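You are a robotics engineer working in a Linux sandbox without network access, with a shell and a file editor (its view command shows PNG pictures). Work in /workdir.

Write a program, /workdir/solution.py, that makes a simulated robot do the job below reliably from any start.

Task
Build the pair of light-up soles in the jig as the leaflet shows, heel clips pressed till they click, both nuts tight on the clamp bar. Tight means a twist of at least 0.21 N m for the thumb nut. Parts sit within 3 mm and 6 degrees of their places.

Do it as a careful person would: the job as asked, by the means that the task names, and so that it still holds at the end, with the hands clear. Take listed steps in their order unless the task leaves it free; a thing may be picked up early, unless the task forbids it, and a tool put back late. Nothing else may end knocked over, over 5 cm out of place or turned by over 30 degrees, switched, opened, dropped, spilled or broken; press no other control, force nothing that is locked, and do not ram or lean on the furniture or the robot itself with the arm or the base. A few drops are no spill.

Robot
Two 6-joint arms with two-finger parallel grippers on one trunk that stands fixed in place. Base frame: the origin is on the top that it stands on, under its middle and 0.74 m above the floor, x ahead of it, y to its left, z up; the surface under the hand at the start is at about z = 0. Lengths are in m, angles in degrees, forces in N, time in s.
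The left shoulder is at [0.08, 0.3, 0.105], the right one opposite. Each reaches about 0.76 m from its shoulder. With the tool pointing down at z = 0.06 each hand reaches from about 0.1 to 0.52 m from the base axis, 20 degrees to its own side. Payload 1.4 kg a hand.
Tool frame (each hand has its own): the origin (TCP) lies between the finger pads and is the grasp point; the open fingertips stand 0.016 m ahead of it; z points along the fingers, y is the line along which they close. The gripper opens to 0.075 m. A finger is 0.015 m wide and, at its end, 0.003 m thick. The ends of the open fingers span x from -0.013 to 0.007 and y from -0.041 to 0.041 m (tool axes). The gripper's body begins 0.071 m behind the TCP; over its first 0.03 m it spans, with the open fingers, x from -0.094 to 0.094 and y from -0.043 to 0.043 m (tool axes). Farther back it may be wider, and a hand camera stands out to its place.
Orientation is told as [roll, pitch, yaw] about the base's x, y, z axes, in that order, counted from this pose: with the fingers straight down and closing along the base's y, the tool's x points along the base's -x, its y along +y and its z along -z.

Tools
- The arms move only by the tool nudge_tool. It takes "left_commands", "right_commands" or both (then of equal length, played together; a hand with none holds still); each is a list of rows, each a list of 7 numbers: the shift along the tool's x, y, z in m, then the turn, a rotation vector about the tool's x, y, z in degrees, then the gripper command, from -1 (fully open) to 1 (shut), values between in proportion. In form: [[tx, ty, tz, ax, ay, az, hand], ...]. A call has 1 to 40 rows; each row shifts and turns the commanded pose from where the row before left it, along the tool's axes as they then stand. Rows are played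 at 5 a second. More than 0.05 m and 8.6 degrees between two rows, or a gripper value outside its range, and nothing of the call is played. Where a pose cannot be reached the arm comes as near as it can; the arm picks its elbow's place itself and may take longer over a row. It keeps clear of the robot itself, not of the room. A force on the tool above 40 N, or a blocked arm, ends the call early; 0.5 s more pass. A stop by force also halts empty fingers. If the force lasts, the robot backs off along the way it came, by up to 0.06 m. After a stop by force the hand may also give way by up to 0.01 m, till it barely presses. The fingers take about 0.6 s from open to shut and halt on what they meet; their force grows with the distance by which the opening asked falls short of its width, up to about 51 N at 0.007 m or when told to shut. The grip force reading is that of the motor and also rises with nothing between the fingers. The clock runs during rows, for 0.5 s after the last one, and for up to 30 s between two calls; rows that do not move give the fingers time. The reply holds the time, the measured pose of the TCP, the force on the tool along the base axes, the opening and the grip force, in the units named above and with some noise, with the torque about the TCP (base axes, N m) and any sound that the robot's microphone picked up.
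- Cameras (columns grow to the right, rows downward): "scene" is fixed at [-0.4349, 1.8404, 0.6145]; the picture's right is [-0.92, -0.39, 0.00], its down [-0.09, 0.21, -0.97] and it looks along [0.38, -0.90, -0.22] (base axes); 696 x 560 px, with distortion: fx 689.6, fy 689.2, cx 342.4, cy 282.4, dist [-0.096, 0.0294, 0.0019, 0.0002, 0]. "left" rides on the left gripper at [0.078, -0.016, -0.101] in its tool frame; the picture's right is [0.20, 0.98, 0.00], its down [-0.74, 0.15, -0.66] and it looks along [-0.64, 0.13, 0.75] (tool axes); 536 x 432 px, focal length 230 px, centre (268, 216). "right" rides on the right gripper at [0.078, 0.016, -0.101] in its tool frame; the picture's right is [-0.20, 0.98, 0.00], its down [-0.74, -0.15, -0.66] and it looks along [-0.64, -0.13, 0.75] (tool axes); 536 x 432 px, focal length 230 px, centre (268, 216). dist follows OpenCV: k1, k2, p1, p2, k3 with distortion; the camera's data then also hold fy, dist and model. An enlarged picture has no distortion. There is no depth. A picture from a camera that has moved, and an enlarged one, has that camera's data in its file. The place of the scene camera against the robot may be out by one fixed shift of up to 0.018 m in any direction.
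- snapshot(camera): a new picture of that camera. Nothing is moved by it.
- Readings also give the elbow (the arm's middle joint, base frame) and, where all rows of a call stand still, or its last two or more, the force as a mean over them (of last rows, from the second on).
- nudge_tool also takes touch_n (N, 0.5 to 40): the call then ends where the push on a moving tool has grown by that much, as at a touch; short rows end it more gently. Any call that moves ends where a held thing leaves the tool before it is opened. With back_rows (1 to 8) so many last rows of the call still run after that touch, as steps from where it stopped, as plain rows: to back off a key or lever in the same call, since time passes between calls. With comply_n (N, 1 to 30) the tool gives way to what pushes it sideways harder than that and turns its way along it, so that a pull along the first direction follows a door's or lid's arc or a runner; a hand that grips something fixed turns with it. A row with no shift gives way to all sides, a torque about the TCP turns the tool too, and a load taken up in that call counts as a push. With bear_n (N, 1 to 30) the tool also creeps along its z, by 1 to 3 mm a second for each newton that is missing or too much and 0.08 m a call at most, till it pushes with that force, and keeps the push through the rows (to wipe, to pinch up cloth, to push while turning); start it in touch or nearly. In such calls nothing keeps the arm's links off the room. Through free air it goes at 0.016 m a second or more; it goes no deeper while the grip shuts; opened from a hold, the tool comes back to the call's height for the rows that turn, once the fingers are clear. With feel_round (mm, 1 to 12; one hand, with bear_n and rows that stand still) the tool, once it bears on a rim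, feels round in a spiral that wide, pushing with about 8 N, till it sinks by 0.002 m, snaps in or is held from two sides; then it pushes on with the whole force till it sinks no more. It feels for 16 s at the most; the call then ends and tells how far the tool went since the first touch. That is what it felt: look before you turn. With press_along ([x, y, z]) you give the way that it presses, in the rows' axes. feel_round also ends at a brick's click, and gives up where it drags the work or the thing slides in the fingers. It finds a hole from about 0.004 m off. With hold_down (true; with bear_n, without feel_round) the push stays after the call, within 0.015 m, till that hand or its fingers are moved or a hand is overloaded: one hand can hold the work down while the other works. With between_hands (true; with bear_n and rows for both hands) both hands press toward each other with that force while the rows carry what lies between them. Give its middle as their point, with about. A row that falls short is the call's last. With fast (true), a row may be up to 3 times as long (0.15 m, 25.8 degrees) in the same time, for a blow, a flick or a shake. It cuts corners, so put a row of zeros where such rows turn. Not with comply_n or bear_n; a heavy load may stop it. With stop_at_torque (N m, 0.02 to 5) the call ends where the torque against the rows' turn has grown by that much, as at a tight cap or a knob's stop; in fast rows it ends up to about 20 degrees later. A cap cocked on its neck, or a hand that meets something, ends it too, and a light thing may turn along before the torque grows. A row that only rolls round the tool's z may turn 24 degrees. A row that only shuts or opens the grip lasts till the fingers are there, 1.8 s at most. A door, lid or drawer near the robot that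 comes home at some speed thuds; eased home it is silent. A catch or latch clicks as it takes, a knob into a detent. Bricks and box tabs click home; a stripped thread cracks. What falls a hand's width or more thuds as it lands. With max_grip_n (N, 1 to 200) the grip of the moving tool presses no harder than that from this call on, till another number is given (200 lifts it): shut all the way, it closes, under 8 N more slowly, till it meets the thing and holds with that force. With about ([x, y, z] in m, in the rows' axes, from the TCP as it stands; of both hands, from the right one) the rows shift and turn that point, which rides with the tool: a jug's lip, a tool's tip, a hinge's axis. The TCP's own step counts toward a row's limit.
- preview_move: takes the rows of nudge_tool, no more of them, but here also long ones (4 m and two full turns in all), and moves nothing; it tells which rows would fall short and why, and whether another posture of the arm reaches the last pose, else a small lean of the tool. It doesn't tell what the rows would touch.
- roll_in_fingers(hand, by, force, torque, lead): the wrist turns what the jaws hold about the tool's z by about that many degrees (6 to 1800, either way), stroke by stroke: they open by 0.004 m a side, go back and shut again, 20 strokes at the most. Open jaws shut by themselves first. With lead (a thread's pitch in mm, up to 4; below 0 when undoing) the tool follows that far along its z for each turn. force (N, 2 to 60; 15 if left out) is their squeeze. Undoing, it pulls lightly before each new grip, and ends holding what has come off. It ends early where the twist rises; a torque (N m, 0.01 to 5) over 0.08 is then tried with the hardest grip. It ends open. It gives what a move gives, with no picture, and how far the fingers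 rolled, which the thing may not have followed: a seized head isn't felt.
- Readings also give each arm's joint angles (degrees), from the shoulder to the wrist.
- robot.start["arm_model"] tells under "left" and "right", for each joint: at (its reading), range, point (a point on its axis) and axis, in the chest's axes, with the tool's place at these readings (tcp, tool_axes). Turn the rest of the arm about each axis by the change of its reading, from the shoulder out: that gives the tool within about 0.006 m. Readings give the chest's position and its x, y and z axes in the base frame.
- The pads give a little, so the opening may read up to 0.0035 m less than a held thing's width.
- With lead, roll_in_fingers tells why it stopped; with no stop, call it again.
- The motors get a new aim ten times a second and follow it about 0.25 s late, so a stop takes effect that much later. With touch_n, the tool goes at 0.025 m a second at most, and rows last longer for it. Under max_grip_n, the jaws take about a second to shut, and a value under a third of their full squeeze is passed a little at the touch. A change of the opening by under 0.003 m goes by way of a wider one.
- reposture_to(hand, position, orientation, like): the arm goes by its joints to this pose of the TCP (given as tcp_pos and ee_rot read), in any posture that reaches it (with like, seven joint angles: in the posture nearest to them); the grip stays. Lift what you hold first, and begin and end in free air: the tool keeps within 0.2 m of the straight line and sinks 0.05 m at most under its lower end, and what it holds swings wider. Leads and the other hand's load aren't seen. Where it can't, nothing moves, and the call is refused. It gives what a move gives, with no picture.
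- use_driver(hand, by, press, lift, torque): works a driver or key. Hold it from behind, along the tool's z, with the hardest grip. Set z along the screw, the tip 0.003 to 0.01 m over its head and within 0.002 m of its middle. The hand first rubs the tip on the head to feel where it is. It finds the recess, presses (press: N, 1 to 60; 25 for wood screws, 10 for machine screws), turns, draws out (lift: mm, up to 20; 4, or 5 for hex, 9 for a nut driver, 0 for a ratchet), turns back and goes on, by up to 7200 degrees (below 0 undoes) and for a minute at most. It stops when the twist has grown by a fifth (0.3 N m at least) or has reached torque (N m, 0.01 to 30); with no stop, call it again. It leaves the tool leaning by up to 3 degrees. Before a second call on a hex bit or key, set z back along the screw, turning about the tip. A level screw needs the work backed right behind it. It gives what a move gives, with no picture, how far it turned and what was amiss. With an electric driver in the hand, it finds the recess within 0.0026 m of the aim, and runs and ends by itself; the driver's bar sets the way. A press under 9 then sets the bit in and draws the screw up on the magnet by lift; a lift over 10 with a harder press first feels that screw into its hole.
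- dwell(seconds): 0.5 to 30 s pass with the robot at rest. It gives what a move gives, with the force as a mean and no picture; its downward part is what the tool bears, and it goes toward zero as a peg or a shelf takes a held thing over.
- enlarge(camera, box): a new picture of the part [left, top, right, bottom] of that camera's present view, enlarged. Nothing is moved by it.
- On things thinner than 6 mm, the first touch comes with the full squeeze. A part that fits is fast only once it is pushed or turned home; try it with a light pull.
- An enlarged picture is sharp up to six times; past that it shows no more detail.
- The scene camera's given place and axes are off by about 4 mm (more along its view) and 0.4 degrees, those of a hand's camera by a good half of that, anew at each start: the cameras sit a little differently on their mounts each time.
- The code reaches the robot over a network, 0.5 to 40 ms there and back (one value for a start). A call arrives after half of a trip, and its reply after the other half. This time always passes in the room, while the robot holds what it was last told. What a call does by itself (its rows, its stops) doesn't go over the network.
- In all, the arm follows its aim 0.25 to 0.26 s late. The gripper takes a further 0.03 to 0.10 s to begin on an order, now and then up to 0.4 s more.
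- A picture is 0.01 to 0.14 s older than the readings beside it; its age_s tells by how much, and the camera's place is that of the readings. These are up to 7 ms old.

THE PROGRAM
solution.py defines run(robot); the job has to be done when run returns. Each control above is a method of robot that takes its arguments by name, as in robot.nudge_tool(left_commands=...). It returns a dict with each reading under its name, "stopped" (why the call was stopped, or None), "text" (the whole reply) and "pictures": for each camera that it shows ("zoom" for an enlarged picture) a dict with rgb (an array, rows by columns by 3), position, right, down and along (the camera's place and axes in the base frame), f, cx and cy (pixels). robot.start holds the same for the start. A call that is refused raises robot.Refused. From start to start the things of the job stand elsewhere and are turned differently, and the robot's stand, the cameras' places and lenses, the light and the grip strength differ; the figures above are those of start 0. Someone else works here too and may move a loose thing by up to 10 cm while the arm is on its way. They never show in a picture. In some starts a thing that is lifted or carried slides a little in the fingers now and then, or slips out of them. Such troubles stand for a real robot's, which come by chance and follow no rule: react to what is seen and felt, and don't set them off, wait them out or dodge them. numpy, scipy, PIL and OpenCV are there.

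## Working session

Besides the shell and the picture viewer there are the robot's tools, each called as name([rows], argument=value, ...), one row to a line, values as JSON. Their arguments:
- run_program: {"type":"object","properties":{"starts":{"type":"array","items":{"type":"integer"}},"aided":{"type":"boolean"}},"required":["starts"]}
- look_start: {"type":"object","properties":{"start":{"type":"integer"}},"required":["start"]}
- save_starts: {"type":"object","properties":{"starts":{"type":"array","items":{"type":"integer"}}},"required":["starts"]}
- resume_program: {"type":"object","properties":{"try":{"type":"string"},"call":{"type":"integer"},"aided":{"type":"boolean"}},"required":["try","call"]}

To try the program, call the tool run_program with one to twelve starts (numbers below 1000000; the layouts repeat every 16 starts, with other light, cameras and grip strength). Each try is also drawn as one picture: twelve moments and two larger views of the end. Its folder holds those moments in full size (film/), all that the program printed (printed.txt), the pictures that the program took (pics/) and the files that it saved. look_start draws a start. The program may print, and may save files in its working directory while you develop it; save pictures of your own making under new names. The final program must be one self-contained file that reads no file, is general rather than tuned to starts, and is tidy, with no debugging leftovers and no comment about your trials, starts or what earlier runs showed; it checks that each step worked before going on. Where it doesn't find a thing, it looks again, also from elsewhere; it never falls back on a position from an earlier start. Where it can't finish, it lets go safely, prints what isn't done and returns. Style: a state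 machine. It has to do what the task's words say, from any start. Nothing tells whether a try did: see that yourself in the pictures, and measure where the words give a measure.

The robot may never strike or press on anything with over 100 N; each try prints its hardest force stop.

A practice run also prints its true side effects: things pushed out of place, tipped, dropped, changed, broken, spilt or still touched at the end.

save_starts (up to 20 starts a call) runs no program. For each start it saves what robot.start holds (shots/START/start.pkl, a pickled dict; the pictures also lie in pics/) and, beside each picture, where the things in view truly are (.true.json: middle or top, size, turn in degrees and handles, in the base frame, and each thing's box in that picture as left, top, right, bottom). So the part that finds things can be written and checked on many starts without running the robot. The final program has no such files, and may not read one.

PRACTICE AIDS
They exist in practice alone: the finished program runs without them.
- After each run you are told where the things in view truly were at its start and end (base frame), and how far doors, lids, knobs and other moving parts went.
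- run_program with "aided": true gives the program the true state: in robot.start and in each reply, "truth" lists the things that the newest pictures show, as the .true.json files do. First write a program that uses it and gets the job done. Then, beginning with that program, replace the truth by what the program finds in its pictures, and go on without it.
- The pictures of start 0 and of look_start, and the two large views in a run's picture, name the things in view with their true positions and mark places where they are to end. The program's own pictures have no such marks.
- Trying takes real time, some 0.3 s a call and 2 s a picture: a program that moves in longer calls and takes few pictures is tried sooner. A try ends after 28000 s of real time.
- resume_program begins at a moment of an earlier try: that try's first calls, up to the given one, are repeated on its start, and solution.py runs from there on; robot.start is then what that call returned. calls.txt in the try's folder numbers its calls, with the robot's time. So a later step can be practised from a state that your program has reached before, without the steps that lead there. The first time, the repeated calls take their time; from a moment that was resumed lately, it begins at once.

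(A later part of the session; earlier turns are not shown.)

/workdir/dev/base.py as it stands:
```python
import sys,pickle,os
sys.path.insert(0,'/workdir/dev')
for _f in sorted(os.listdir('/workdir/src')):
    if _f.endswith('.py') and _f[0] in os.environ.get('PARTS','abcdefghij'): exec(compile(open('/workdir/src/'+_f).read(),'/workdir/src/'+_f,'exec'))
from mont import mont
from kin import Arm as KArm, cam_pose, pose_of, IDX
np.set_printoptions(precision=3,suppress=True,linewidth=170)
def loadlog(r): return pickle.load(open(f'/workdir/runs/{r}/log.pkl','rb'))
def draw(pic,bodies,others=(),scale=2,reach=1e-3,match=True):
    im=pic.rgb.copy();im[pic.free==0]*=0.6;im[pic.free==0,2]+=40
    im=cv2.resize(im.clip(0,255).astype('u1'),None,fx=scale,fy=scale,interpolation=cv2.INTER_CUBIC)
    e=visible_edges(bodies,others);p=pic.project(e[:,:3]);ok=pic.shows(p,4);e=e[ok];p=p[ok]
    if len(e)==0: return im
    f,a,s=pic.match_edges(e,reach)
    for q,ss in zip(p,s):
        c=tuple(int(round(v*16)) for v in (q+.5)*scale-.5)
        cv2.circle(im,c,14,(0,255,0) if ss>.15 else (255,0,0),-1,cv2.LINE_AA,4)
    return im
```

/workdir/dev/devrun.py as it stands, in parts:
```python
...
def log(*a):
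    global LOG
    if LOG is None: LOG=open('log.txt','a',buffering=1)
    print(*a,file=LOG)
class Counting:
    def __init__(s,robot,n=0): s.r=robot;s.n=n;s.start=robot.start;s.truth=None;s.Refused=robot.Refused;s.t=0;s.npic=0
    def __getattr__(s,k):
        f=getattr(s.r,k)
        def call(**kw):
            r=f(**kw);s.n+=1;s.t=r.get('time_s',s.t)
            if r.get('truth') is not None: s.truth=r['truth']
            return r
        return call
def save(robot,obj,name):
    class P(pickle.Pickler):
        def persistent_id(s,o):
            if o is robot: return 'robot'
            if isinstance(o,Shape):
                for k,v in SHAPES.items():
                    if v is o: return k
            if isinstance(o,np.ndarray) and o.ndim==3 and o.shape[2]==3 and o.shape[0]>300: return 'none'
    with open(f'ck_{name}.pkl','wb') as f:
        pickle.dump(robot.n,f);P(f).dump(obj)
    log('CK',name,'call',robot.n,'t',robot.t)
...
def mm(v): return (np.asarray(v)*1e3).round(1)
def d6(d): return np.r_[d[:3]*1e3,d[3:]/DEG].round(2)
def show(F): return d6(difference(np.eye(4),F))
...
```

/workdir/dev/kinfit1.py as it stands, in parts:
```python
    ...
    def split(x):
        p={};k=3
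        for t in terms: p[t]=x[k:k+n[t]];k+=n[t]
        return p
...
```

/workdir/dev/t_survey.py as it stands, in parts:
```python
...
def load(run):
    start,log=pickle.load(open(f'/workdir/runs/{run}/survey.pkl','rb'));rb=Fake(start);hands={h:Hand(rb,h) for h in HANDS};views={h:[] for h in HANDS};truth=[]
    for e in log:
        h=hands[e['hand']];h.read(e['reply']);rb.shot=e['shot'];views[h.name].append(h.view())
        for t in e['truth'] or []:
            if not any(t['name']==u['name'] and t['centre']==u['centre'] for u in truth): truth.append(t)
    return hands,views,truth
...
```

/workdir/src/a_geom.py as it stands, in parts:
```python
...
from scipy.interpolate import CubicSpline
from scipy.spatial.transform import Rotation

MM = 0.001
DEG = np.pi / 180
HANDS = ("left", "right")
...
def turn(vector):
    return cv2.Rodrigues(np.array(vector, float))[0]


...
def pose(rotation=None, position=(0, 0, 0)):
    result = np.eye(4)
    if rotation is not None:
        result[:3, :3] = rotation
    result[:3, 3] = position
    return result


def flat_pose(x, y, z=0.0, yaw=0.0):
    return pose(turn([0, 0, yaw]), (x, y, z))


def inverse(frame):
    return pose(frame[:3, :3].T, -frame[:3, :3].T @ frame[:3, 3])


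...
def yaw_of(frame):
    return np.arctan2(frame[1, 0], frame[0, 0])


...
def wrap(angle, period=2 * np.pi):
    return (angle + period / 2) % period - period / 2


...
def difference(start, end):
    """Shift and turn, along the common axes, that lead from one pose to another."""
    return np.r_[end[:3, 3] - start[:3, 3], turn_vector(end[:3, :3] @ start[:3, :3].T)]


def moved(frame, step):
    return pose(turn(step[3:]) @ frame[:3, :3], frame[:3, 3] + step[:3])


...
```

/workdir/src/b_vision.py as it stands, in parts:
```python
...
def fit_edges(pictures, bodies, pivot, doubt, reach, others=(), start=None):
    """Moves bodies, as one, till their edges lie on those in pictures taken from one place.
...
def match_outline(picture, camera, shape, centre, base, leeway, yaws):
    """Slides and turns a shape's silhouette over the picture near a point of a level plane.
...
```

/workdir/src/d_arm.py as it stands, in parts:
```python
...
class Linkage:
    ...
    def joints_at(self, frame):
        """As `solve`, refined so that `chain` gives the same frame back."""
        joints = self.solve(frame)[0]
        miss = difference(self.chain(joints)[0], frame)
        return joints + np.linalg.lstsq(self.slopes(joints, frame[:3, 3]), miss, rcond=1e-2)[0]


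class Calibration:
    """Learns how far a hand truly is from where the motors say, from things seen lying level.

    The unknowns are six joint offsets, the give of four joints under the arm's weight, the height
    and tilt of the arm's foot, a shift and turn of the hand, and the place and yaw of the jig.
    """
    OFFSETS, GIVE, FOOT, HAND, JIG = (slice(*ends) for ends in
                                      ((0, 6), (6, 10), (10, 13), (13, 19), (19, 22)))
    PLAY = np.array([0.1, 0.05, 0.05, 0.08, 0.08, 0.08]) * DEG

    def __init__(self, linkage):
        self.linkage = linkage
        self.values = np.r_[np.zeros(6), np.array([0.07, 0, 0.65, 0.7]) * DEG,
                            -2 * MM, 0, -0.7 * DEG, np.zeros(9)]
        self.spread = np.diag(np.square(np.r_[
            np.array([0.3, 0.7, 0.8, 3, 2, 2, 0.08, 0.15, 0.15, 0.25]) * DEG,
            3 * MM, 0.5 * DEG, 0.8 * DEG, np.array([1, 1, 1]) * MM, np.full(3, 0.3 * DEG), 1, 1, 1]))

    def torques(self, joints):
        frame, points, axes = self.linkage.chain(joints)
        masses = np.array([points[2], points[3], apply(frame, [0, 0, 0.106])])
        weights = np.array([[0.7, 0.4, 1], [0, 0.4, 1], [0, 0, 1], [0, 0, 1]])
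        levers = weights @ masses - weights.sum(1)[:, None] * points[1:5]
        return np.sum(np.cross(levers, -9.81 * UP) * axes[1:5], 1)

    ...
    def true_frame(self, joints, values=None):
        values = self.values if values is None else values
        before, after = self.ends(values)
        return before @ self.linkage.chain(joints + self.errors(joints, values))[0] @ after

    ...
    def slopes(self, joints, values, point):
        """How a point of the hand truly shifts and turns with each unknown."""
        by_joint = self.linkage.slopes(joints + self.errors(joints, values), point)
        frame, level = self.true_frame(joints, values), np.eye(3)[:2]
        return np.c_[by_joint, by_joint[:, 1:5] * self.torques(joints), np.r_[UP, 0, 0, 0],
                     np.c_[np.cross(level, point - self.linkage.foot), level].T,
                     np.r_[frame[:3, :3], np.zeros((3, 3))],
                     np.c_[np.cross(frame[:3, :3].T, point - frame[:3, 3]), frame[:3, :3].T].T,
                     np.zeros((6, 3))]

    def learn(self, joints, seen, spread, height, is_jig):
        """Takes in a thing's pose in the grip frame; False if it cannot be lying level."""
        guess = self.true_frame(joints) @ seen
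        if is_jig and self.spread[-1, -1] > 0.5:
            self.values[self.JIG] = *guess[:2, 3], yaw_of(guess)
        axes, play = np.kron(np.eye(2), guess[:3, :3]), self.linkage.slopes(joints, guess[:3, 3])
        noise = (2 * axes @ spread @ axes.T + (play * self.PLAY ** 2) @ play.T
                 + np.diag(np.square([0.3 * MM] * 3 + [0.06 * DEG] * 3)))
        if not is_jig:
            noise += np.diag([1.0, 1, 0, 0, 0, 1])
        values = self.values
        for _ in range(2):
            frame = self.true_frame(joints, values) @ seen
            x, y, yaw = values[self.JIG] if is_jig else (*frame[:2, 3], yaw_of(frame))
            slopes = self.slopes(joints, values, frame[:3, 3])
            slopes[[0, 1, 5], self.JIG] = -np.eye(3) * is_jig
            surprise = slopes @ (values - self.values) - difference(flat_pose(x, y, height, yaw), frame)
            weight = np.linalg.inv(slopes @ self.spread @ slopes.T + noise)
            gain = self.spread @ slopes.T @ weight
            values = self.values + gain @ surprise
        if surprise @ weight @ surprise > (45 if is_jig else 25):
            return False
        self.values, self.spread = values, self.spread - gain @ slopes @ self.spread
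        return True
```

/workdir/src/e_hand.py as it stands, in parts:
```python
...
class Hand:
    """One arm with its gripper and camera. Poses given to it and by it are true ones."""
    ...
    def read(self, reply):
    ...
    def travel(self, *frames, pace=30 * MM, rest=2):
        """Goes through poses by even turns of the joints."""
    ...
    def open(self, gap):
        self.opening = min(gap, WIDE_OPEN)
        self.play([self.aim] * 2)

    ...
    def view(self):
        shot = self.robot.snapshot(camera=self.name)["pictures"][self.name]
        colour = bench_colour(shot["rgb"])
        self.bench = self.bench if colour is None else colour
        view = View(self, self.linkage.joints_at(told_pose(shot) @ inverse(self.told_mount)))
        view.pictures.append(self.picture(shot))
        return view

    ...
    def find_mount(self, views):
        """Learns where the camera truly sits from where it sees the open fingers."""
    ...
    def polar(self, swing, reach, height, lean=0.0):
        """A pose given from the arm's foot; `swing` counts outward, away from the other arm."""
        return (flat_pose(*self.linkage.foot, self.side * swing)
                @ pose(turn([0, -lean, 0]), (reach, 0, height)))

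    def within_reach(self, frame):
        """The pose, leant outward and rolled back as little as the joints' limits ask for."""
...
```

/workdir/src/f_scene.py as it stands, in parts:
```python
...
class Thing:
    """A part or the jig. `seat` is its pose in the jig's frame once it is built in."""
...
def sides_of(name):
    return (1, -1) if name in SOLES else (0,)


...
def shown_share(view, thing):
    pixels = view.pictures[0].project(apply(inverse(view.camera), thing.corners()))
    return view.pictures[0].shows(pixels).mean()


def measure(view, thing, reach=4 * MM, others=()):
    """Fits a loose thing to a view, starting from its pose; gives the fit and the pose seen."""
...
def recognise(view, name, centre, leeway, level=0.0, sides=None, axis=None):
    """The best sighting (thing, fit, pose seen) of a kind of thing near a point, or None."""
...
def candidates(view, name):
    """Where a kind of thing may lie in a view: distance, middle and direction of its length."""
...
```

View /workdir/tmp/a.png

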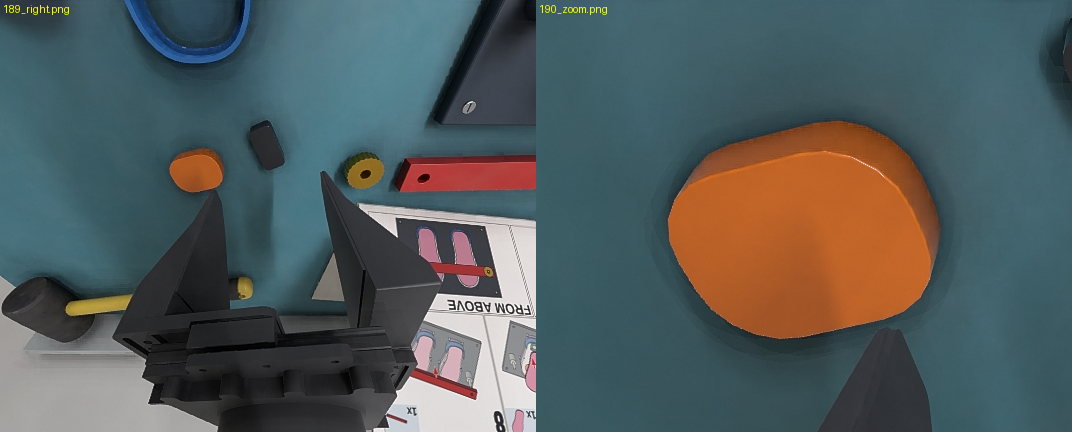

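```bash
cd /workdir; python3 - <<'EOF'
p='dev/devrun.py';s=open(p).read()
a=s.index('class Counting:');b=s.index('def save(')
s=s[:a]+'''def _pack(r):
    r=dict(r)
    if r.get('pictures'): r['pictures']={k:dict(v,rgb=cv2.imencode('.png',np.asarray(v['rgb'],'u1'),[cv2.IMWRITE_PNG_COMPRESSION,1])[1]) for k,v in r['pictures'].items()}
    return r
def _unpack(r):
    r=dict(r)
    if r.get('pictures'): r['pictures']={k:dict(v,rgb=cv2.imdecode(v['rgb'],1)) for k,v in r['pictures'].items()}
    return r
class Counting:
    def __init__(s,robot,n=0):
        s.r=robot;s.n=n;s.start=robot.start;s.truth=None;s.Refused=robot.Refused;s.t=0
        s.f=None if isinstance(robot,Replay) else open('trace.pkl','wb')
        if s.f: pickle.dump((n,'start',{},_pack(robot.start)),s.f)
    def __getattr__(s,k):
        f=getattr(s.r,k)
        def call(**kw):
            r=f(**kw);s.n+=1;s.t=r.get('time_s',s.t)
            if s.f: pickle.dump((s.n,k,kw,_pack(r)),s.f);s.f.flush()
            if r.get('truth') is not None: s.truth=r['truth']
            return r
        return call
def trace(run):
    out={}
    with open(f'/workdir/runs/{run}/trace.pkl','rb') as f:
        while True:
            try: e=pickle.load(f)
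            except Exception: return out
            out[e[0]]=e[1:]
class EndOfTrace(BaseException): pass
class Replay:
    class Refused(Exception): pass
    def __init__(s,run,n=None,stop=10**9):
        s.tr=trace(run);s.n=min(s.tr) if n is None else n;s.start=_unpack(s.tr[s.n][2]);s.stop=stop
    def __getattr__(s,k):
        def call(**kw):
            s.n+=1
            if s.n not in s.tr or s.tr[s.n][0]!=k or s.n>s.stop: raise EndOfTrace(f'{s.n} wanted {k}')
            return _unpack(s.tr[s.n][2])
        return call
'''+s[b:]
open(p,'w').write(s)

p='src/d_arm.py';s=open(p).read()
s=s.replace('''    and tilt of the arm's foot, a shift and turn of the hand, and the place and yaw of the jig.
    """
    OFFSETS, GIVE, FOOT, HAND, JIG = (slice(*ends) for ends in
                                      ((0, 6), (6, 10), (10, 13), (13, 19), (19, 22)))''','''    and tilt of the arm's foot, a shift and turn of the hand, and the place and yaw of each
    landmark: a thing that has not moved between its sightings.
    """
    OFFSETS, GIVE, FOOT, HAND = slice(0, 6), slice(6, 10), slice(10, 13), slice(13, 19)''')
s=s.replace("        self.linkage = linkage\n        self.values = np.r_[np.zeros(6), np.array([0.07, 0, 0.65, 0.7]) * DEG,\n                            -2 * MM, 0, -0.7 * DEG, np.zeros(9)]",
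"        self.linkage, self.landmarks, self.anchor = linkage, [], np.eye(4)\n        self.values = np.r_[np.zeros(6), np.array([0.07, 0, 0.65, 0.7]) * DEG,\n                            -2 * MM, 0, -0.7 * DEG, np.zeros(6)]")
s=s.replace("np.full(3, 0.3 * DEG), 1, 1, 1]))","np.full(3, 0.3 * DEG)]))")
s=s.replace("                     np.zeros((6, 3))]","                     np.zeros((6, 3 * len(self.landmarks)))]")
a=s.index('    def learn(')
s=s[:a]+'''    def learn(self, joints, seen, spread, height, landmark):
        """Takes in a thing's pose in the grip frame; False if that does not fit what is known."""
        guess = self.true_frame(joints) @ seen
        if landmark not in self.landmarks:
            self.landmarks.append(landmark)
            self.values = np.r_[self.values, guess[:2, 3], yaw_of(guess)]
            self.spread = block_diag(self.spread, 0.01 * np.eye(3))
        place = self.HAND.stop + 3 * self.landmarks.index(landmark) + np.arange(3)
        axes, play = np.kron(np.eye(2), guess[:3, :3]), self.linkage.slopes(joints, guess[:3, 3])
        noise = (2 * axes @ spread @ axes.T + (play * self.PLAY ** 2) @ play.T
                 + np.diag(np.square([0.3 * MM] * 3 + [0.06 * DEG] * 3)))
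        values = self.values
        for _ in range(2):
            frame = self.true_frame(joints, values) @ seen
            x, y, yaw = values[place]
            yaw = yaw_of(frame) - wrap(yaw_of(frame) - yaw, np.pi)
            slopes = self.slopes(joints, values, frame[:3, 3])
            slopes[[0, 1, 5], place] = -1
            miss = difference(flat_pose(x, y, height, yaw), frame)
            surprise = slopes @ (values - self.values) - miss
            weight = np.linalg.inv(slopes @ self.spread @ slopes.T + noise)
            gain = self.spread @ slopes.T @ weight
            values = self.values + gain @ surprise
        self.surprise = surprise @ weight @ surprise
        if surprise @ weight @ surprise > 45:
            return False
        self.values, self.spread = values, self.spread - gain @ slopes @ self.spread
        return True
'''
open(p,'w').write(s)
p='src/a_geom.py';s=open(p).read()
s=s.replace("from scipy.spatial","from scipy.linalg import block_diag\nfrom scipy.spatial")
open(p,'w').write(s)
EOF
cat > solution.py <<'EOF'
import sys
sys.path.insert(0,'/workdir/dev')
from devrun import *
def run(robot):
    robot=Counting(robot)
    hands=[Hand(robot,h) for h in HANDS]
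    for h in hands: h.travel(h.polar(60*DEG,.2,.15))
    for h in hands:
        for r,z,lean,sw in((.2,.26,0,np.arange(70,-61,-32)),(.2,.12,0,np.arange(-60,81,28)),(.33,.12,4,np.arange(80,-61,-20)),(.45,.15,16,np.arange(-60,81,20)),(.33,.24,12,np.arange(70,-61,-32))):
            for a in sw:
                h.travel(h.within_reach(h.polar(a*DEG,r,z,lean*DEG)),pace=.04)
                if 'reach' in h.reply['text']: log(h.name,r,z,a,h.reply['text'][:300])
                h.view()
        h.travel(h.polar(60*DEG,.2,.15))
        if 'reach' in h.reply['text']: log(h.name,'park',h.reply['text'][:300])
EOF
```

```text
(no output)
```

run_program(starts=[0,9,6], aided=true)

```text
start 0: the program ran to its end; ended at 160 s after 132 calls; force stops 0; side effects: none; picture: runs/013_start0/film.png
truly, at the start (base frame, m): lilac outsole middle [0.305, -0.354, 0.006], turned -86.0 degrees; white midsole middle [0.184, 0.166, 0.012], turned -92.0 degrees; light module middle [0.473, 0.02, 0.006], turned -175.0 degrees; arch shank middle [0.345, 0.146, 0.006], turned -118.0 degrees; gel pad middle [0.519, 0.146, 0.006], turned 153.0 degrees; pink insole middle [0.256, 0.271, 0.02], turned -98.0 degrees; lilac outsole middle [0.305, 0.054, 0.006], turned -93.0 degrees; white midsole middle [0.244, -0.461, 0.012], turned -93.0 degrees; light module middle [0.423, -0.654, 0.006], turned 19.0 degrees; arch shank middle [0.455, -0.421, 0.006], turned -66.0 degrees; gel pad middle [0.478, -0.483, 0.006], turned 105.0 degrees; pink insole middle [0.289, -0.556, 0.02], turned -90.0 degrees; clamp bar middle [0.476, -0.164, 0.006], turned -88.0 degrees; heel clip middle [0.617, 0.19, 0.01], turned -173.0 degrees; thumb nut middle [0.395, 0.238, 0.008],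 turned -64.0 degrees; heel clip middle [0.376, -0.463, 0.01], turned 93.0 degrees
truly, at the end (base frame, m): lilac outsole middle [0.305, -0.354, 0.006], turned -86.0 degrees; white midsole middle [0.184, 0.166, 0.012], turned -92.0 degrees; light module middle [0.473, 0.02, 0.006], turned -175.0 degrees; arch shank middle [0.345, 0.146, 0.006], turned -118.0 degrees; gel pad middle [0.519, 0.146, 0.006], turned 153.0 degrees; pink insole middle [0.256, 0.271, 0.02], turned -98.0 degrees; lilac outsole middle [0.305, 0.054, 0.006], turned -93.0 degrees; white midsole middle [0.244, -0.461, 0.012], turned -93.0 degrees; arch shank middle [0.455, -0.421, 0.006], turned -66.0 degrees; gel pad middle [0.478, -0.483, 0.006], turned 105.0 degrees; pink insole middle [0.289, -0.556, 0.02], turned -90.0 degrees; clamp bar middle [0.476, -0.164, 0.006], turned -88.0 degrees; heel clip middle [0.617, 0.19, 0.01], turned -173.0 degrees; thumb nut middle [0.395, 0.238, 0.008], turned -64.0 degrees; heel clip middle [0.376, -0.463, 0.01], turned 93.0 degrees; thumb nut middle [0.474, -0.34, 0.008], turned -61.0 degrees

start 9: the program ran to its end; ended at 163 s after 132 calls; force stops 0; side effects: none; picture: runs/013_start9/film.png
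truly, at the start (base frame, m): lilac outsole middle [0.203, -0.335, 0.006], turned 89.0 degrees; white midsole middle [0.251, 0.162, 0.012], turned -89.0 degrees; light module middle [0.486, 0.112, 0.006], turned -129.0 degrees; arch shank middle [0.409, 0.114, 0.006], turned -72.0 degrees; gel pad middle [0.218, 0.35, 0.006], turned -72.0 degrees; pink insole middle [0.267, 0.256, 0.02], turned -91.0 degrees; lilac outsole middle [0.226, 0.059, 0.006], turned -89.0 degrees; white midsole middle [0.227, -0.467, 0.012], turned -96.0 degrees; light module middle [0.376, -0.358, 0.006], turned 0.0 degrees; arch shank middle [0.392, -0.437, 0.006], turned -76.0 degrees; gel pad middle [0.319, -0.597, 0.006], turned -17.0 degrees; pink insole middle [0.184, -0.569, 0.02], turned -91.0 degrees; clamp bar middle [0.427, -0.16, 0.006], turned 87.0 degrees; heel clip middle [0.525, 0.192, 0.01], turned 77.0 degrees; thumb nut middle [0.617, 0.058, 0.008], turned -162.0 degrees; heel clip middle [0.491, -0.469, 0.01], turned 30.0 degrees
truly, at the end (base frame, m): lilac outsole middle [0.203, -0.335, 0.006], turned 89.0 degrees; white midsole middle [0.251, 0.162, 0.012], turned -89.0 degrees; light module middle [0.486, 0.112, 0.006], turned -129.0 degrees; arch shank middle [0.409, 0.114, 0.006], turned -72.0 degrees; gel pad middle [0.218, 0.35, 0.006], turned -72.0 degrees; pink insole middle [0.267, 0.256, 0.02], turned -91.0 degrees; lilac outsole middle [0.226, 0.059, 0.006], turned -89.0 degrees; white midsole middle [0.227, -0.467, 0.012], turned -96.0 degrees; light module middle [0.376, -0.358, 0.006], turned 0.0 degrees; arch shank middle [0.392, -0.437, 0.006], turned -76.0 degrees; gel pad middle [0.319, -0.597, 0.006], turned -17.0 degrees; pink insole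 middle [0.184, -0.569, 0.02], turned -91.0 degrees; clamp bar middle [0.427, -0.16, 0.006], turned 87.0 degrees; heel clip middle [0.525, 0.192, 0.01], turned 77.0 degrees; thumb nut middle [0.617, 0.058, 0.008], turned -162.0 degrees; heel clip middle [0.491, -0.469, 0.01], turned 30.0 degrees

start 6: the program ran to its end; ended at 163 s after 132 calls; force stops 0; side effects: none; picture: runs/013_start6/film.png
truly, at the start (base frame, m): lilac outsole middle [0.215, 0.045, 0.006], turned -90.0 degrees; white midsole middle [0.24, 0.543, 0.012], turned 86.0 degrees; light module middle [0.565, 0.498, 0.006], turned 148.0 degrees; arch shank middle [0.368, 0.502, 0.006], turned -54.0 degrees; gel pad middle [0.231, 0.77, 0.006], turned 17.0 degrees; pink insole middle [0.267, 0.658, 0.02], turned -89.0 degrees; lilac outsole middle [0.15, 0.433, 0.006], turned 81.0 degrees; white midsole middle [0.17, -0.046, 0.012], turned -91.0 degrees; light module middle [0.447, -0.067, 0.006], turned 89.0 degrees; arch shank middle [0.368, 0.028, 0.006], turned -64.0 degrees; gel pad middle [0.373, -0.234, 0.006], turned 9.0 degrees; pink insole middle [0.248, -0.201, 0.02], turned -87.0 degrees; clamp bar middle [0.438, 0.269, 0.006], turned -89.0 degrees; heel clip middle [0.506, 0.672, 0.01], turned -73.0 degrees; thumb nut middle [0.441, 0.455, 0.008], turned 45.0 degrees; heel clip middle [0.46, -0.2, 0.01], turned -152.0 degrees
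truly, at the end (base frame, m): lilac outsole middle [0.215, 0.045, 0.006], turned -90.0 degrees; white midsole middle [0.24, 0.543, 0.012], turned 86.0 degrees; light module middle [0.565, 0.498, 0.006], turned 148.0 degrees; arch shank middle [0.368, 0.502, 0.006], turned -54.0 degrees; gel pad middle [0.231, 0.77, 0.006], turned 17.0 degrees; pink insole middle [0.267, 0.658, 0.02], turned -89.0 degrees; lilac outsole middle [0.15, 0.433, 0.006], turned 81.0 degrees; white midsole middle [0.17, -0.046, 0.012], turned -91.0 degrees; light module middle [0.447, -0.067, 0.006], turned 89.0 degrees; arch shank middle [0.368, 0.028, 0.006], turned -64.0 degrees; gel pad middle [0.373, -0.234, 0.006], turned 9.0 degrees; pink insole middle [0.248, -0.201, 0.02], turned -87.0 degrees; clamp bar middle [0.438, 0.269, 0.006], turned -89.0 degrees; heel clip middle [0.506, 0.672, 0.01], turned -73.0 degrees; thumb nut middle [0.441, 0.455, 0.008], turned 45.0 degrees; heel clip middle [0.46, -0.2, 0.01], turned -152.0 degrees
```

```bash
cd /workdir/dev; cat ../runs/013_start*/log.txt 2>/dev/null | cut -c1-250; cat > t_cal0.py <<'EOF'
from devrun import *
TN={'lilac outsole':'outsole','white midsole':'midsole','pink insole':'insole'}
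def load(run):
    rb=Replay(run);hands={h:Hand(rb,h) for h in HANDS};views={h:[] for h in HANDS};truth=[];tr=rb.tr
    for n in sorted(tr)[1:]:
        k,kw,r=tr[n]
        if k=='nudge_tool':
            for h in hands.values(): h.read(r)
        if k=='snapshot':
            rb.n=n-1;views[kw['camera']].append(hands[kw['camera']].view())
            for t in r.get('truth') or []:
                if not any(t['name']==u['name'] and t['centre']==u['centre'] for u in truth): truth.append(t)
    return hands,views,truth
if __name__=='__main__':
  for run in sys.argv[1:]:
    hands,views,truth=load(run);out={}
    for n,h in hands.items():
        h.find_mount(views[n]);S=[];marks=[]
        for name in('jig','outsole','midsole','clamp bar','insole'):
            shape=SHAPES[name,sides_of(name)[0]]
            for i,v in enumerate(views[n]):
                for d,c,axis in candidates(v,name):
                    lv=STAND_TOP*(name=='insole')
                    s=recognise(v,name,c,shape.radius/2,lv,axis=axis)
                    if not s or s[1].support<.85: continue
                    th,fit,seen=s;W=v.frame@seen
                    m=[k for k,(nm,p) in enumerate(marks) if nm==name and np.linalg.norm(p-W[:2,3])<.06]
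                    if not m: marks.append((name,W[:2,3]));m=[len(marks)-1]
                    ok=h.calibration.learn(v.joints,seen,fit.spread,lv,m[0])
                    S.append(dict(i=i,name=name,mark=m[0],joints=v.joints,seen=seen,spread=fit.spread,level=lv,support=fit.support,ok=ok,chi=h.calibration.surprise))
        out[n]=dict(S=S,linkage=h.linkage,mount=h.mount,told=h.told_mount,cal=h.calibration)
        print(run,n,len(S),'rej',sum(not s['ok'] for s in S),'chi med',np.median([s['chi'] for s in S]).round(1),(h.calibration.values[:6]/DEG).round(2))
        for k,(nm,p) in enumerate(marks):
            q=h.calibration.values[19+3*k:22+3*k]
            t=[t for t in truth if TN.get(t['name'],t['name'])==nm and np.linalg.norm(np.array(t['centre'][:2])-q[:2])<.04]
            if t: print('   ',nm,mm(q[:2]-t[0]['centre'][:2]),end='')
        print()
    pickle.dump((out,truth),open(f'/workdir/tmp/cal_{run}.pkl','wb'))
EOF
(python3 t_cal0.py 013_start0 013_start6 > /tmp/o1 2>&1 & python3 t_cal0.py 013_start9 >/tmp/o2 2>&1; wait); cat /tmp/o1 /tmp/o2
```

```text
left 0.45 0.15 80 time_s: 66.5
left_tcp_pos: [0.2782, 0.692, 0.1733]
left_ee_rot: [2.5, -17.3, 59.3]
left_ft_force: [-0.7, -0.2, -1.7]
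left_torque: [0.11, -0.07, -0.01]
left_finger_gap: 0.0752
left_grip_force: 0.2
left_joint angles: [-60.0, 40.9, 0.0, 36.8, 85.1, 92.3, -0.6]
left_elbow: [0.1588, 0.4664, 0.3057]
left 
left 0.33 0.24 70 time_s: 68.1
left_tcp_pos: [0.1999, 0.6293, 0.2403]
left_ee_rot: [1.7, -19.4, 66.5]
left_ft_force: [0.8, 1.1, 1.4]
left_torque: [0.04, -0.02, -0.02]
left_finger_gap: 0.0752
left_grip_force: 0.1
left_joint angles: [-66.2, 17.8, 0.0, 56.2, 86.6, 91.8, 0.3]
left_elbow: [0.101, 0.3918, 0.356]
left hand 
013_start0 left 18 rej 0 chi med 1.0 [-0.    0.01  0.58  1.6   1.13 -0.32]
    outsole [-10.3   3.1]    midsole [-10.3   2.5]    clamp bar [-9.   2.2]    insole [-11.3   2.5]
013_start0 right 30 rej 0 chi med 2.9 [ 0.   -0.27  0.76 -4.52 -1.32 -2.29]
    outsole [14.7 -0.4]    outsole [12.   1.6]    midsole [15.6  0. ]    midsole [10.9 -0.4]    clamp bar [14.1  2.1]    insole [16.1  1.2]    insole [10.8 -0.4]
013_start6 left 17 rej 1 chi med 5.2 [-0.03  0.61  0.7  -4.34 -1.84 -1.07]
    outsole [11.7 -1.8]    outsole [14.3 -3.2]    midsole [15.3 -4.2]    midsole [10.5 -1.5]    clamp bar [12.2 -4.6]
013_start6 right 11 rej 0 chi med 5.1 [ 0.01  0.06  0.53 -1.2  -1.23  0.83]
    outsole [-0.   1.4]    midsole [0.5 0.9]    clamp bar [-0.5  2.3]    insole [1.1 1.8]
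013_start9 left 16 rej 0 chi med 1.4 [ 0.01 -0.65  0.47  3.16 -0.03  0.86]
    outsole [-15.2  -0.2]    midsole [-14.7   0.1]    clamp bar [-16.  -2.]    insole [-15.5  -0.6]
013_start9 right 30 rej 0 chi med 1.2 [-0.02  0.38  0.78 -0.77  1.66  1.44]
    outsole [-2.5 -3.1]    outsole [ 1.5 -3.4]    midsole [-4.2 -2. ]    midsole [ 3.  -3.1]    clamp bar [-1.3 -4. ]    insole [-4.7 -1.4]    insole [ 3.1 -4.5]
```

```bash
cd /workdir/dev; grep -h "hand" ../runs/013_start*/log.txt | cut -c1-200 | head -5; cat > t_cal1.py <<'EOF'
from devrun import *
import json,glob
from PIL import Image
out,truth=pickle.load(open('/workdir/tmp/cal_013_start0.pkl','rb'));o=out['right']
rb=Replay('013_start0');h=Hand(rb,'right');h.mount=o['mount'];h.calibration=o['cal'];c=h.calibration
J=flat_pose(*c.values[19:21],0,c.values[21]);print(show(J))
class F:
    def snapshot(s,camera): return {'pictures':{camera:s.shot}}
h.robot=F()
for f in sorted(glob.glob('../runs/012_start0/pics/*_right.json'))[23:]:
    sh=json.load(open(f));sh['rgb']=np.array(Image.open(f[:-5]+'.png').convert('RGB'));h.robot.shot=sh;h.gap=.06
    v=h.view()
    if np.linalg.norm(v.frame[:2,3]-J[:2,3])>.1: continue
    s=inverse(v.camera)@J
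    fit=fit_edges(v.pictures,[(SHAPES['jig',0],s)],s,[3*MM,3*MM,2*MM,.4*DEG,.4*DEG,.5*DEG],4*MM)
    print(f[-14:],mm(v.frame[:3,3]),d6(fit.step),round(fit.support,2),end=' ')
    if len(sys.argv)>1:
        print(c.learn(v.joints,h.mount@fit.change@s,fit.spread,0,0),round(c.surprise,1),(c.values[:10]/DEG).round(2),end='');J=flat_pose(*c.values[19:21],0,c.values[21])
    print()
EOF
python3 t_cal1.py; python3 t_cal1.py 1
```

```text
left hand 
[ 319.65 -354.43    0.      0.      0.      4.3 ]
059_right.json [ 302.5 -354.    50.8] [-1.52  0.83  0.03 -0.1   0.14 -0.17] 0.12 
078_right.json [ 303.8 -354.    60.3] [ 0.03 -0.49 -0.57 -0.01  0.02  0.32] 0.09 
[ 319.65 -354.43    0.      0.      0.      4.3 ]
059_right.json [ 302.5 -354.    50.8] [-1.52  0.83  0.03 -0.1   0.14 -0.17] 0.12 True 5.6 [-0.01 -0.22  0.43 -4.32 -1.42 -2.32  0.12  0.11  0.38  0.66]
078_right.json [ 304.2 -354.2   60.2] [ 0.19 -1.22 -0.11 -0.09  0.02 -0.13] 0.08 True 2.7 [-0.   -0.23  0.49 -4.31 -1.4  -2.31  0.12  0.11  0.39  0.7 ]
```

```bash
cd /workdir/dev; cat > t_x.py <<'EOF'
from t_cal0 import *
hands,views,truth=load('013_start0');h=hands['right'];h.find_mount(views['right'])
for i,v in enumerate(views['right']):
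    for d,c,axis in candidates(v,'jig'):
        shape=SHAPES['jig',0]
        m=match_outline(v.pictures[0],v.camera,shape,c,0,shape.radius/2,np.arange(0,360,3)*DEG);sc,fr=max(m,key=lambda x:x[0]);th=Thing('jig',0,fr)
        fit,seen=measure(v,th,7*MM)
        print(i,round(d,2),c,round(sc,2),show(fr),'share',round(shown_share(v,th),2),round(fit.support,2),d6(fit.step))
EOF
python3 t_x.py
```

```text
2 0.49 [ 0.393 -0.171] 0.21 [ 456.95 -191.45    0.      0.      0.     87.  ] share 0.58 0.27 [-4.94  2.8   3.87 -0.13 -2.26 -0.63]
3 0.42 [ 0.32  -0.175] 0.42 [ 291.7  -182.96    0.      0.      0.      0.  ] share 0.5 0.81 [ 19.97  11.39 -14.19  -2.25   2.74  -2.78]
4 0.44 [ 0.317 -0.167] 0.48 [ 321.14 -203.36    0.      0.      0.    177.  ] share 0.5 0.31 [ 7.22  0.74 10.85  2.37 -2.81  1.23]
5 0.43 [ 0.335 -0.179] 0.69 [ 343.02 -182.67    0.      0.      0.      0.  ] share 0.25 0.92 [-8.58  4.89 -0.01 -3.56  0.56 -1.82]
6 0.17 [ 0.321 -0.168] 0.66 [ 333.04 -164.14    0.      0.      0.      0.  ] share 1.0 0.79 [-4.34 -6.36 -6.32 -2.95  2.24 -2.08]
7 0.39 [ 0.32  -0.145] 0.56 [ 332.11 -149.47    0.      0.      0.      0.  ] share 0.75 0.24 [-4.41  1.36 -0.62  1.48 -0.98 -1.48]
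8 0.38 [ 0.322 -0.23 ] 0.31 [ 377.86 -190.07    0.      0.      0.     87.  ] share 0.25 0.36 [-5.27  7.91 11.78  3.02  1.29  0.85]
10 0.52 [-0.175 -0.58 ] 0.34 [-186.64 -620.07    0.      0.      0.      0.  ] share 0.5 0.16 [ 9.56  0.94  1.08  1.46 -0.74 -0.78]
10 0.34 [ 0.112 -0.756] 0.04 [ 167.8  -843.95    0.      0.      0.     96.  ] share 0.25 0.16 [-1.14 -0.25 -0.27 -0.02  1.46  0.72]
11 0.53 [-0.158 -0.728] 0.38 [-197.85 -816.48    0.      0.      0.    135.  ] share 0.38 0.1 [-1.45 -1.88  2.75 -0.03 -3.18 -2.4 ]
12 0.51 [ 0.05  -0.777] 0.25 [ -10.24 -864.64    0.      0.      0.     84.  ] share 0.25 0.06 [-1.96 -4.65 -0.04  3.42  0.42 -1.21]
15 0.33 [ 0.372 -0.175] 0.2 [ 319.89 -143.34    0.      0.      0.      0.  ] share 0.25 0.96 [ 7.01 -6.28 -2.69 -1.06  2.67 -2.01]
16 0.29 [ 0.364 -0.156] 0.42 [ 316.38 -159.72    0.      0.      0.      0.  ] share 0.5 0.98 [ 7.4   0.62 -0.6  -2.22  3.05 -2.01]
17 0.3 [ 0.327 -0.165] 0.65 [ 322.52 -173.4     0.      0.      0.      0.  ] share 0.5 0.99 [ 2.4   5.78  1.96 -3.02  2.13 -1.9 ]
17 0.55 [ 0.568 -0.237] 0.34 [ 480.13 -209.13    0.      0.      0.     78.  ] share 0.38 0.14 [-0.47 -6.7  -2.24 -0.6   1.66 -0.81]
18 0.37 [ 0.335 -0.114] 0.43 [ 334.5 -177.9    0.     0.     0.   177. ] share 0.5 0.57 [ 5.19 -2.78  5.33  3.76 -0.15  0.77]
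19 0.57 [0.174 0.376] 0.12 [ 90.26 463.94   0.     0.     0.   126.  ] share 0.5 0.11 [ 9.54 -7.17 -6.84  1.65  0.11  3.35]
24 0.6 [ 0.728 -0.537] 0.12 [ 747.86 -624.82    0.      0.      0.    177.  ] share 0.75 0.19 [ 1.01 -1.46 -2.53  0.74 -0.5   0.78]
26 0.45 [ 0.318 -0.807] 0.3 [ 229.8 -878.9    0.     0.     0.    90. ] share 1.0 0.17 [ 0.02  1.71 -2.68  0.52  2.15 -1.95]
27 0.25 [ 0.098 -0.747] 0.24 [ 186.37 -835.38    0.      0.      0.     90.  ] share 1.0 0.1 [ 7.41 -0.74  6.19  3.08 -0.51 -4.26]
30 0.36 [ 0.398 -0.16 ] 0.24 [ 309.54 -172.22    0.      0.      0.      0.  ] share 0.5 0.98 [ 5.24  6.82 -5.16 -1.91  3.   -2.34]
31 0.42 [ 0.371 -0.08 ] 0.2 [ 283.22 -143.96    0.      0.      0.     87.  ] share 0.25 0.42 [ 1.48 -2.71 -6.88 -0.96 -3.81  0.02]
```

```bash
cd /workdir/dev; cat > t_x.py <<'EOF'
from devrun import *
for run in('013_start0','013_start6','013_start9'):
    tr=trace(run)
    for n,(k,kw,r) in tr.items():
        if 'reach' in r.get('text','') and k=='nudge_tool':
            print(run,n,[l for l in r['text'].split('\n') if 'reach' in l][0][:400],len(list(kw.values())[0]))
m=tr[0][2]['arm_model'];print(m['left']['range'],m['right']['range'])
EOF
python3 t_x.py
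```

```text
013_start9 55 left hand out of reach, approached as far as the arm can: row 1 (row 1: joint 4 at its end (1 is at the shoulder); short by 0.026 m and 3.0 degrees) 8
013_start9 57 left hand out of reach, approached as far as the arm can: row 5 (row 5: joint 4 at its end (1 is at the shoulder); short by 0.019 m and 1.0 degrees) 8
[[-148.0, 173.0], [-88.0, 118.0], [0.0, 0.0], [2.0, 175.0], [-88.0, 88.0], [2.0, 178.0], [-118.0, 118.0]] [[-148.0, 173.0], [-88.0, 118.0], [0.0, 0.0], [2.0, 175.0], [-88.0, 88.0], [2.0, 178.0], [-118.0, 118.0]]
```

```bash
cd /workdir/dev; cat > t_sag.py <<'EOF'
from devrun import *
from scipy.optimize import least_squares
for run in('013_start0','013_start6'):
  tr=trace(run);rb=Replay(run)
  for name in HANDS:
    h=Hand(rb,name);R0=h.reading;M=np.eye(4);D=[];prev=h.joints
    for n in sorted(tr)[1:]:
        k,kw,r=tr[n]
        if k=='nudge_tool' and name+'_commands' in kw:
            for row in kw[name+'_commands']: M=M@pose(turn(np.array(row[3:6])*DEG),row[:3])
            h.read(r);D.append((M.copy(),h.joints,h.calibration.torques(h.joints),np.sign(h.joints-prev)*(abs(h.joints-prev)>.02)));prev=h.joints
    def res(p):
        C0=moved(R0,p[:6])@inverse(GRIP);o=[]
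        for M,q,t,s in D: o.append(h.linkage.joints_at(C0@M@GRIP)-q-np.r_[0,p[6:10]*t,0]-p[10:16]*s)
        return np.ravel(o)/DEG
    s=least_squares(res,np.zeros(16),x_scale=.01);p=s.x
    print(run,name,'cmd0-read',d6(p[:6]),'cmd0',show(moved(R0,p[:6])@inverse(GRIP))[:3],'sag',(p[6:10]/DEG).round(2),'fric',(p[10:]/DEG).round(2),'rms',s.fun.reshape(-1,6).std(0).round(2),'torque',np.mean([d[2] for d in D],0).round(2))
EOF
python3 t_sag.py
```

```text
013_start0 left cmd0-read [ 0.39 -0.25 -0.61  0.08 -0.05 -0.07] cmd0 [398.58 297.03 122.39] sag [ 0.02  0.   -0.    5.41] fric [ 0.1   0.08 -0.07  0.29 -0.06  0.17] rms [0.17 0.32 0.63 0.3  0.13 0.17] torque [ 4.03  3.09 -0.11 -0.  ]
013_start0 right cmd0-read [ 0.18 -1.1   0.   -0.03 -0.12  0.04] cmd0 [ 399.44 -297.99  127.11] sag [ 0.02 -0.04 -0.04 24.94] fric [ 0.09  0.15  0.13 -0.06 -0.17 -0.3 ] rms [0.19 0.29 0.47 0.3  0.14 0.22] torque [ 4.04  3.09 -0.11 -0.  ]
013_start6 left cmd0-read [ 0.05  0.26 -0.79 -0.21  0.07  0.09] cmd0 [398.27 297.22 117.01] sag [ 0.03  0.01 -0.08 16.72] fric [ 0.03  0.03 -0.42  0.   -0.22  0.  ] rms [0.23 0.39 0.48 0.34 0.17 0.21] torque [ 4.04  3.08 -0.11 -0.  ]
013_start6 right cmd0-read [ 0.25  0.15 -0.15  0.07  0.05  0.03] cmd0 [ 397.27 -296.57  121.35] sag [-0.01  0.03 -0.08 13.03] fric [ 0.17  0.21 -0.08 -0.18 -0.11 -0.01] rms [0.15 0.28 0.54 0.29 0.16 0.19] torque [ 4.04  3.09 -0.11  0.  ]
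```

```bash
cd /workdir/dev; cat > t_x.py <<'EOF'
from devrun import *
run='013_start9';tr=trace(run);rb=Replay(run);name='left'
h=Hand(rb,name);C=h.reading@inverse(GRIP);mx=0
for n in sorted(tr)[1:]:
    k,kw,r=tr[n]
    if k=='nudge_tool' and name+'_commands' in kw:
        Q=[]
        for row in kw[name+'_commands']: C=C@pose(turn(np.array(row[3:6])*DEG),row[:3]);Q.append(h.linkage.joints_at(C@GRIP)/DEG)
        h.read(r)
        if n in(51,53,55,57):print(n,np.array(Q)[[0,1,-1]].round(1),(h.joints/DEG).round(1),r['left_joint angles'],np.array(kw[name+'_commands'][0]).round(3))
        if 'reach' in r['text']: C=h.reading@inverse(GRIP);print(r['text'][-420:])
        else: mx=max(mx,np.array(Q)[:,3].max())
print(mx)
EOF
python3 t_x.py
```

```text
51 [[-23.2  41.9  36.   87.9  91.4  -0.2]
 [-26.5  41.9  35.9  88.   91.5  -0.3]
 [-39.8  42.4  34.3  89.2  91.9  -0.3]] [-39.8  41.4  36.8  83.9  91.8  -0.5] [-39.8, 41.4, 0.0, 36.8, 83.9, 91.8, -0.5] [ 0.001  0.026 -0.    -0.935  0.119 -3.183 -1.   ]
53 [[-43.1  42.4  34.2  89.3  92.   -0.3]
 [-46.5  42.4  34.   89.5  92.1  -0.4]
 [-59.8  43.1  31.9  90.7  92.4  -0.4]] [-60.   40.9  36.7  85.1  92.3  -0.7] [-60.0, 40.9, 0.0, 36.8, 85.1, 92.3, -0.6] [ 0.001  0.026 -0.    -0.907  0.097 -3.204 -1.   ]
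55 [[-63.1  43.1  31.7  90.8  92.5  -0.4]
 [-66.4  43.1  31.4  91.   92.5  -0.4]
 [-79.7  44.   28.9  92.2  92.7  -0.4]] [-60.   40.9  36.6  85.1  92.3  -0.7] [-60.0, 40.9, 0.0, 36.8, 85.1, 92.3, -0.6] [ 0.001  0.025  0.    -0.882  0.071 -3.209 -1.   ]
0.167]
right_ee_rot: [-0.6, 0.5, -60.1]
right_ft_force: [-0.3, -0.6, -0.1]
right_torque: [0.0, 0.02, 0.03]
right_finger_gap: 0.0751
right_grip_force: 0.1
right_joint angles: [-59.0, -5.0, 0.0, 99.8, 85.6, 90.6, 1.1]
right_elbow: [0.0599, -0.2982, 0.3671]
left joints allow a turn about the tool's z of: [120.0, -120.0]
chest position: [0.0, -0.0004, 0.105]
chest axes: [[1.0, 0.0, 0.0], [0.0, 1.0, 0.0], [0.0, 0.0, 1.0]]
57 [[-61.4  35.7  41.2  85.   92.1  -0.5]
 [-62.9  30.5  45.5  85.1  91.9  -0.3]
 [-69.1   8.5  64.2  85.2  91.    0.6]] [-66.2  17.8  56.2  86.6  91.8   0.3] [-66.2, 17.8, 0.0, 56.2, 86.6, 91.8, 0.3] [ 0.011  0.011 -0.022 -0.236 -0.709 -1.61  -1.   ]
1, 0.167]
right_ee_rot: [-0.6, 0.5, -60.0]
right_ft_force: [1.1, -0.7, 0.5]
right_torque: [0.0, 0.05, 0.0]
right_finger_gap: 0.0751
right_grip_force: 0.1
right_joint angles: [-59.0, -5.0, 0.0, 99.8, 85.6, 90.6, 1.1]
right_elbow: [0.0599, -0.2982, 0.3671]
left joints allow a turn about the tool's z of: [120.0, -120.0]
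chest position: [0.0, -0.0004, 0.105]
chest axes: [[1.0, 0.0, 0.0], [0.0, 1.0, 0.0], [0.0, 0.0, 1.0]]
90.69679883153647
```

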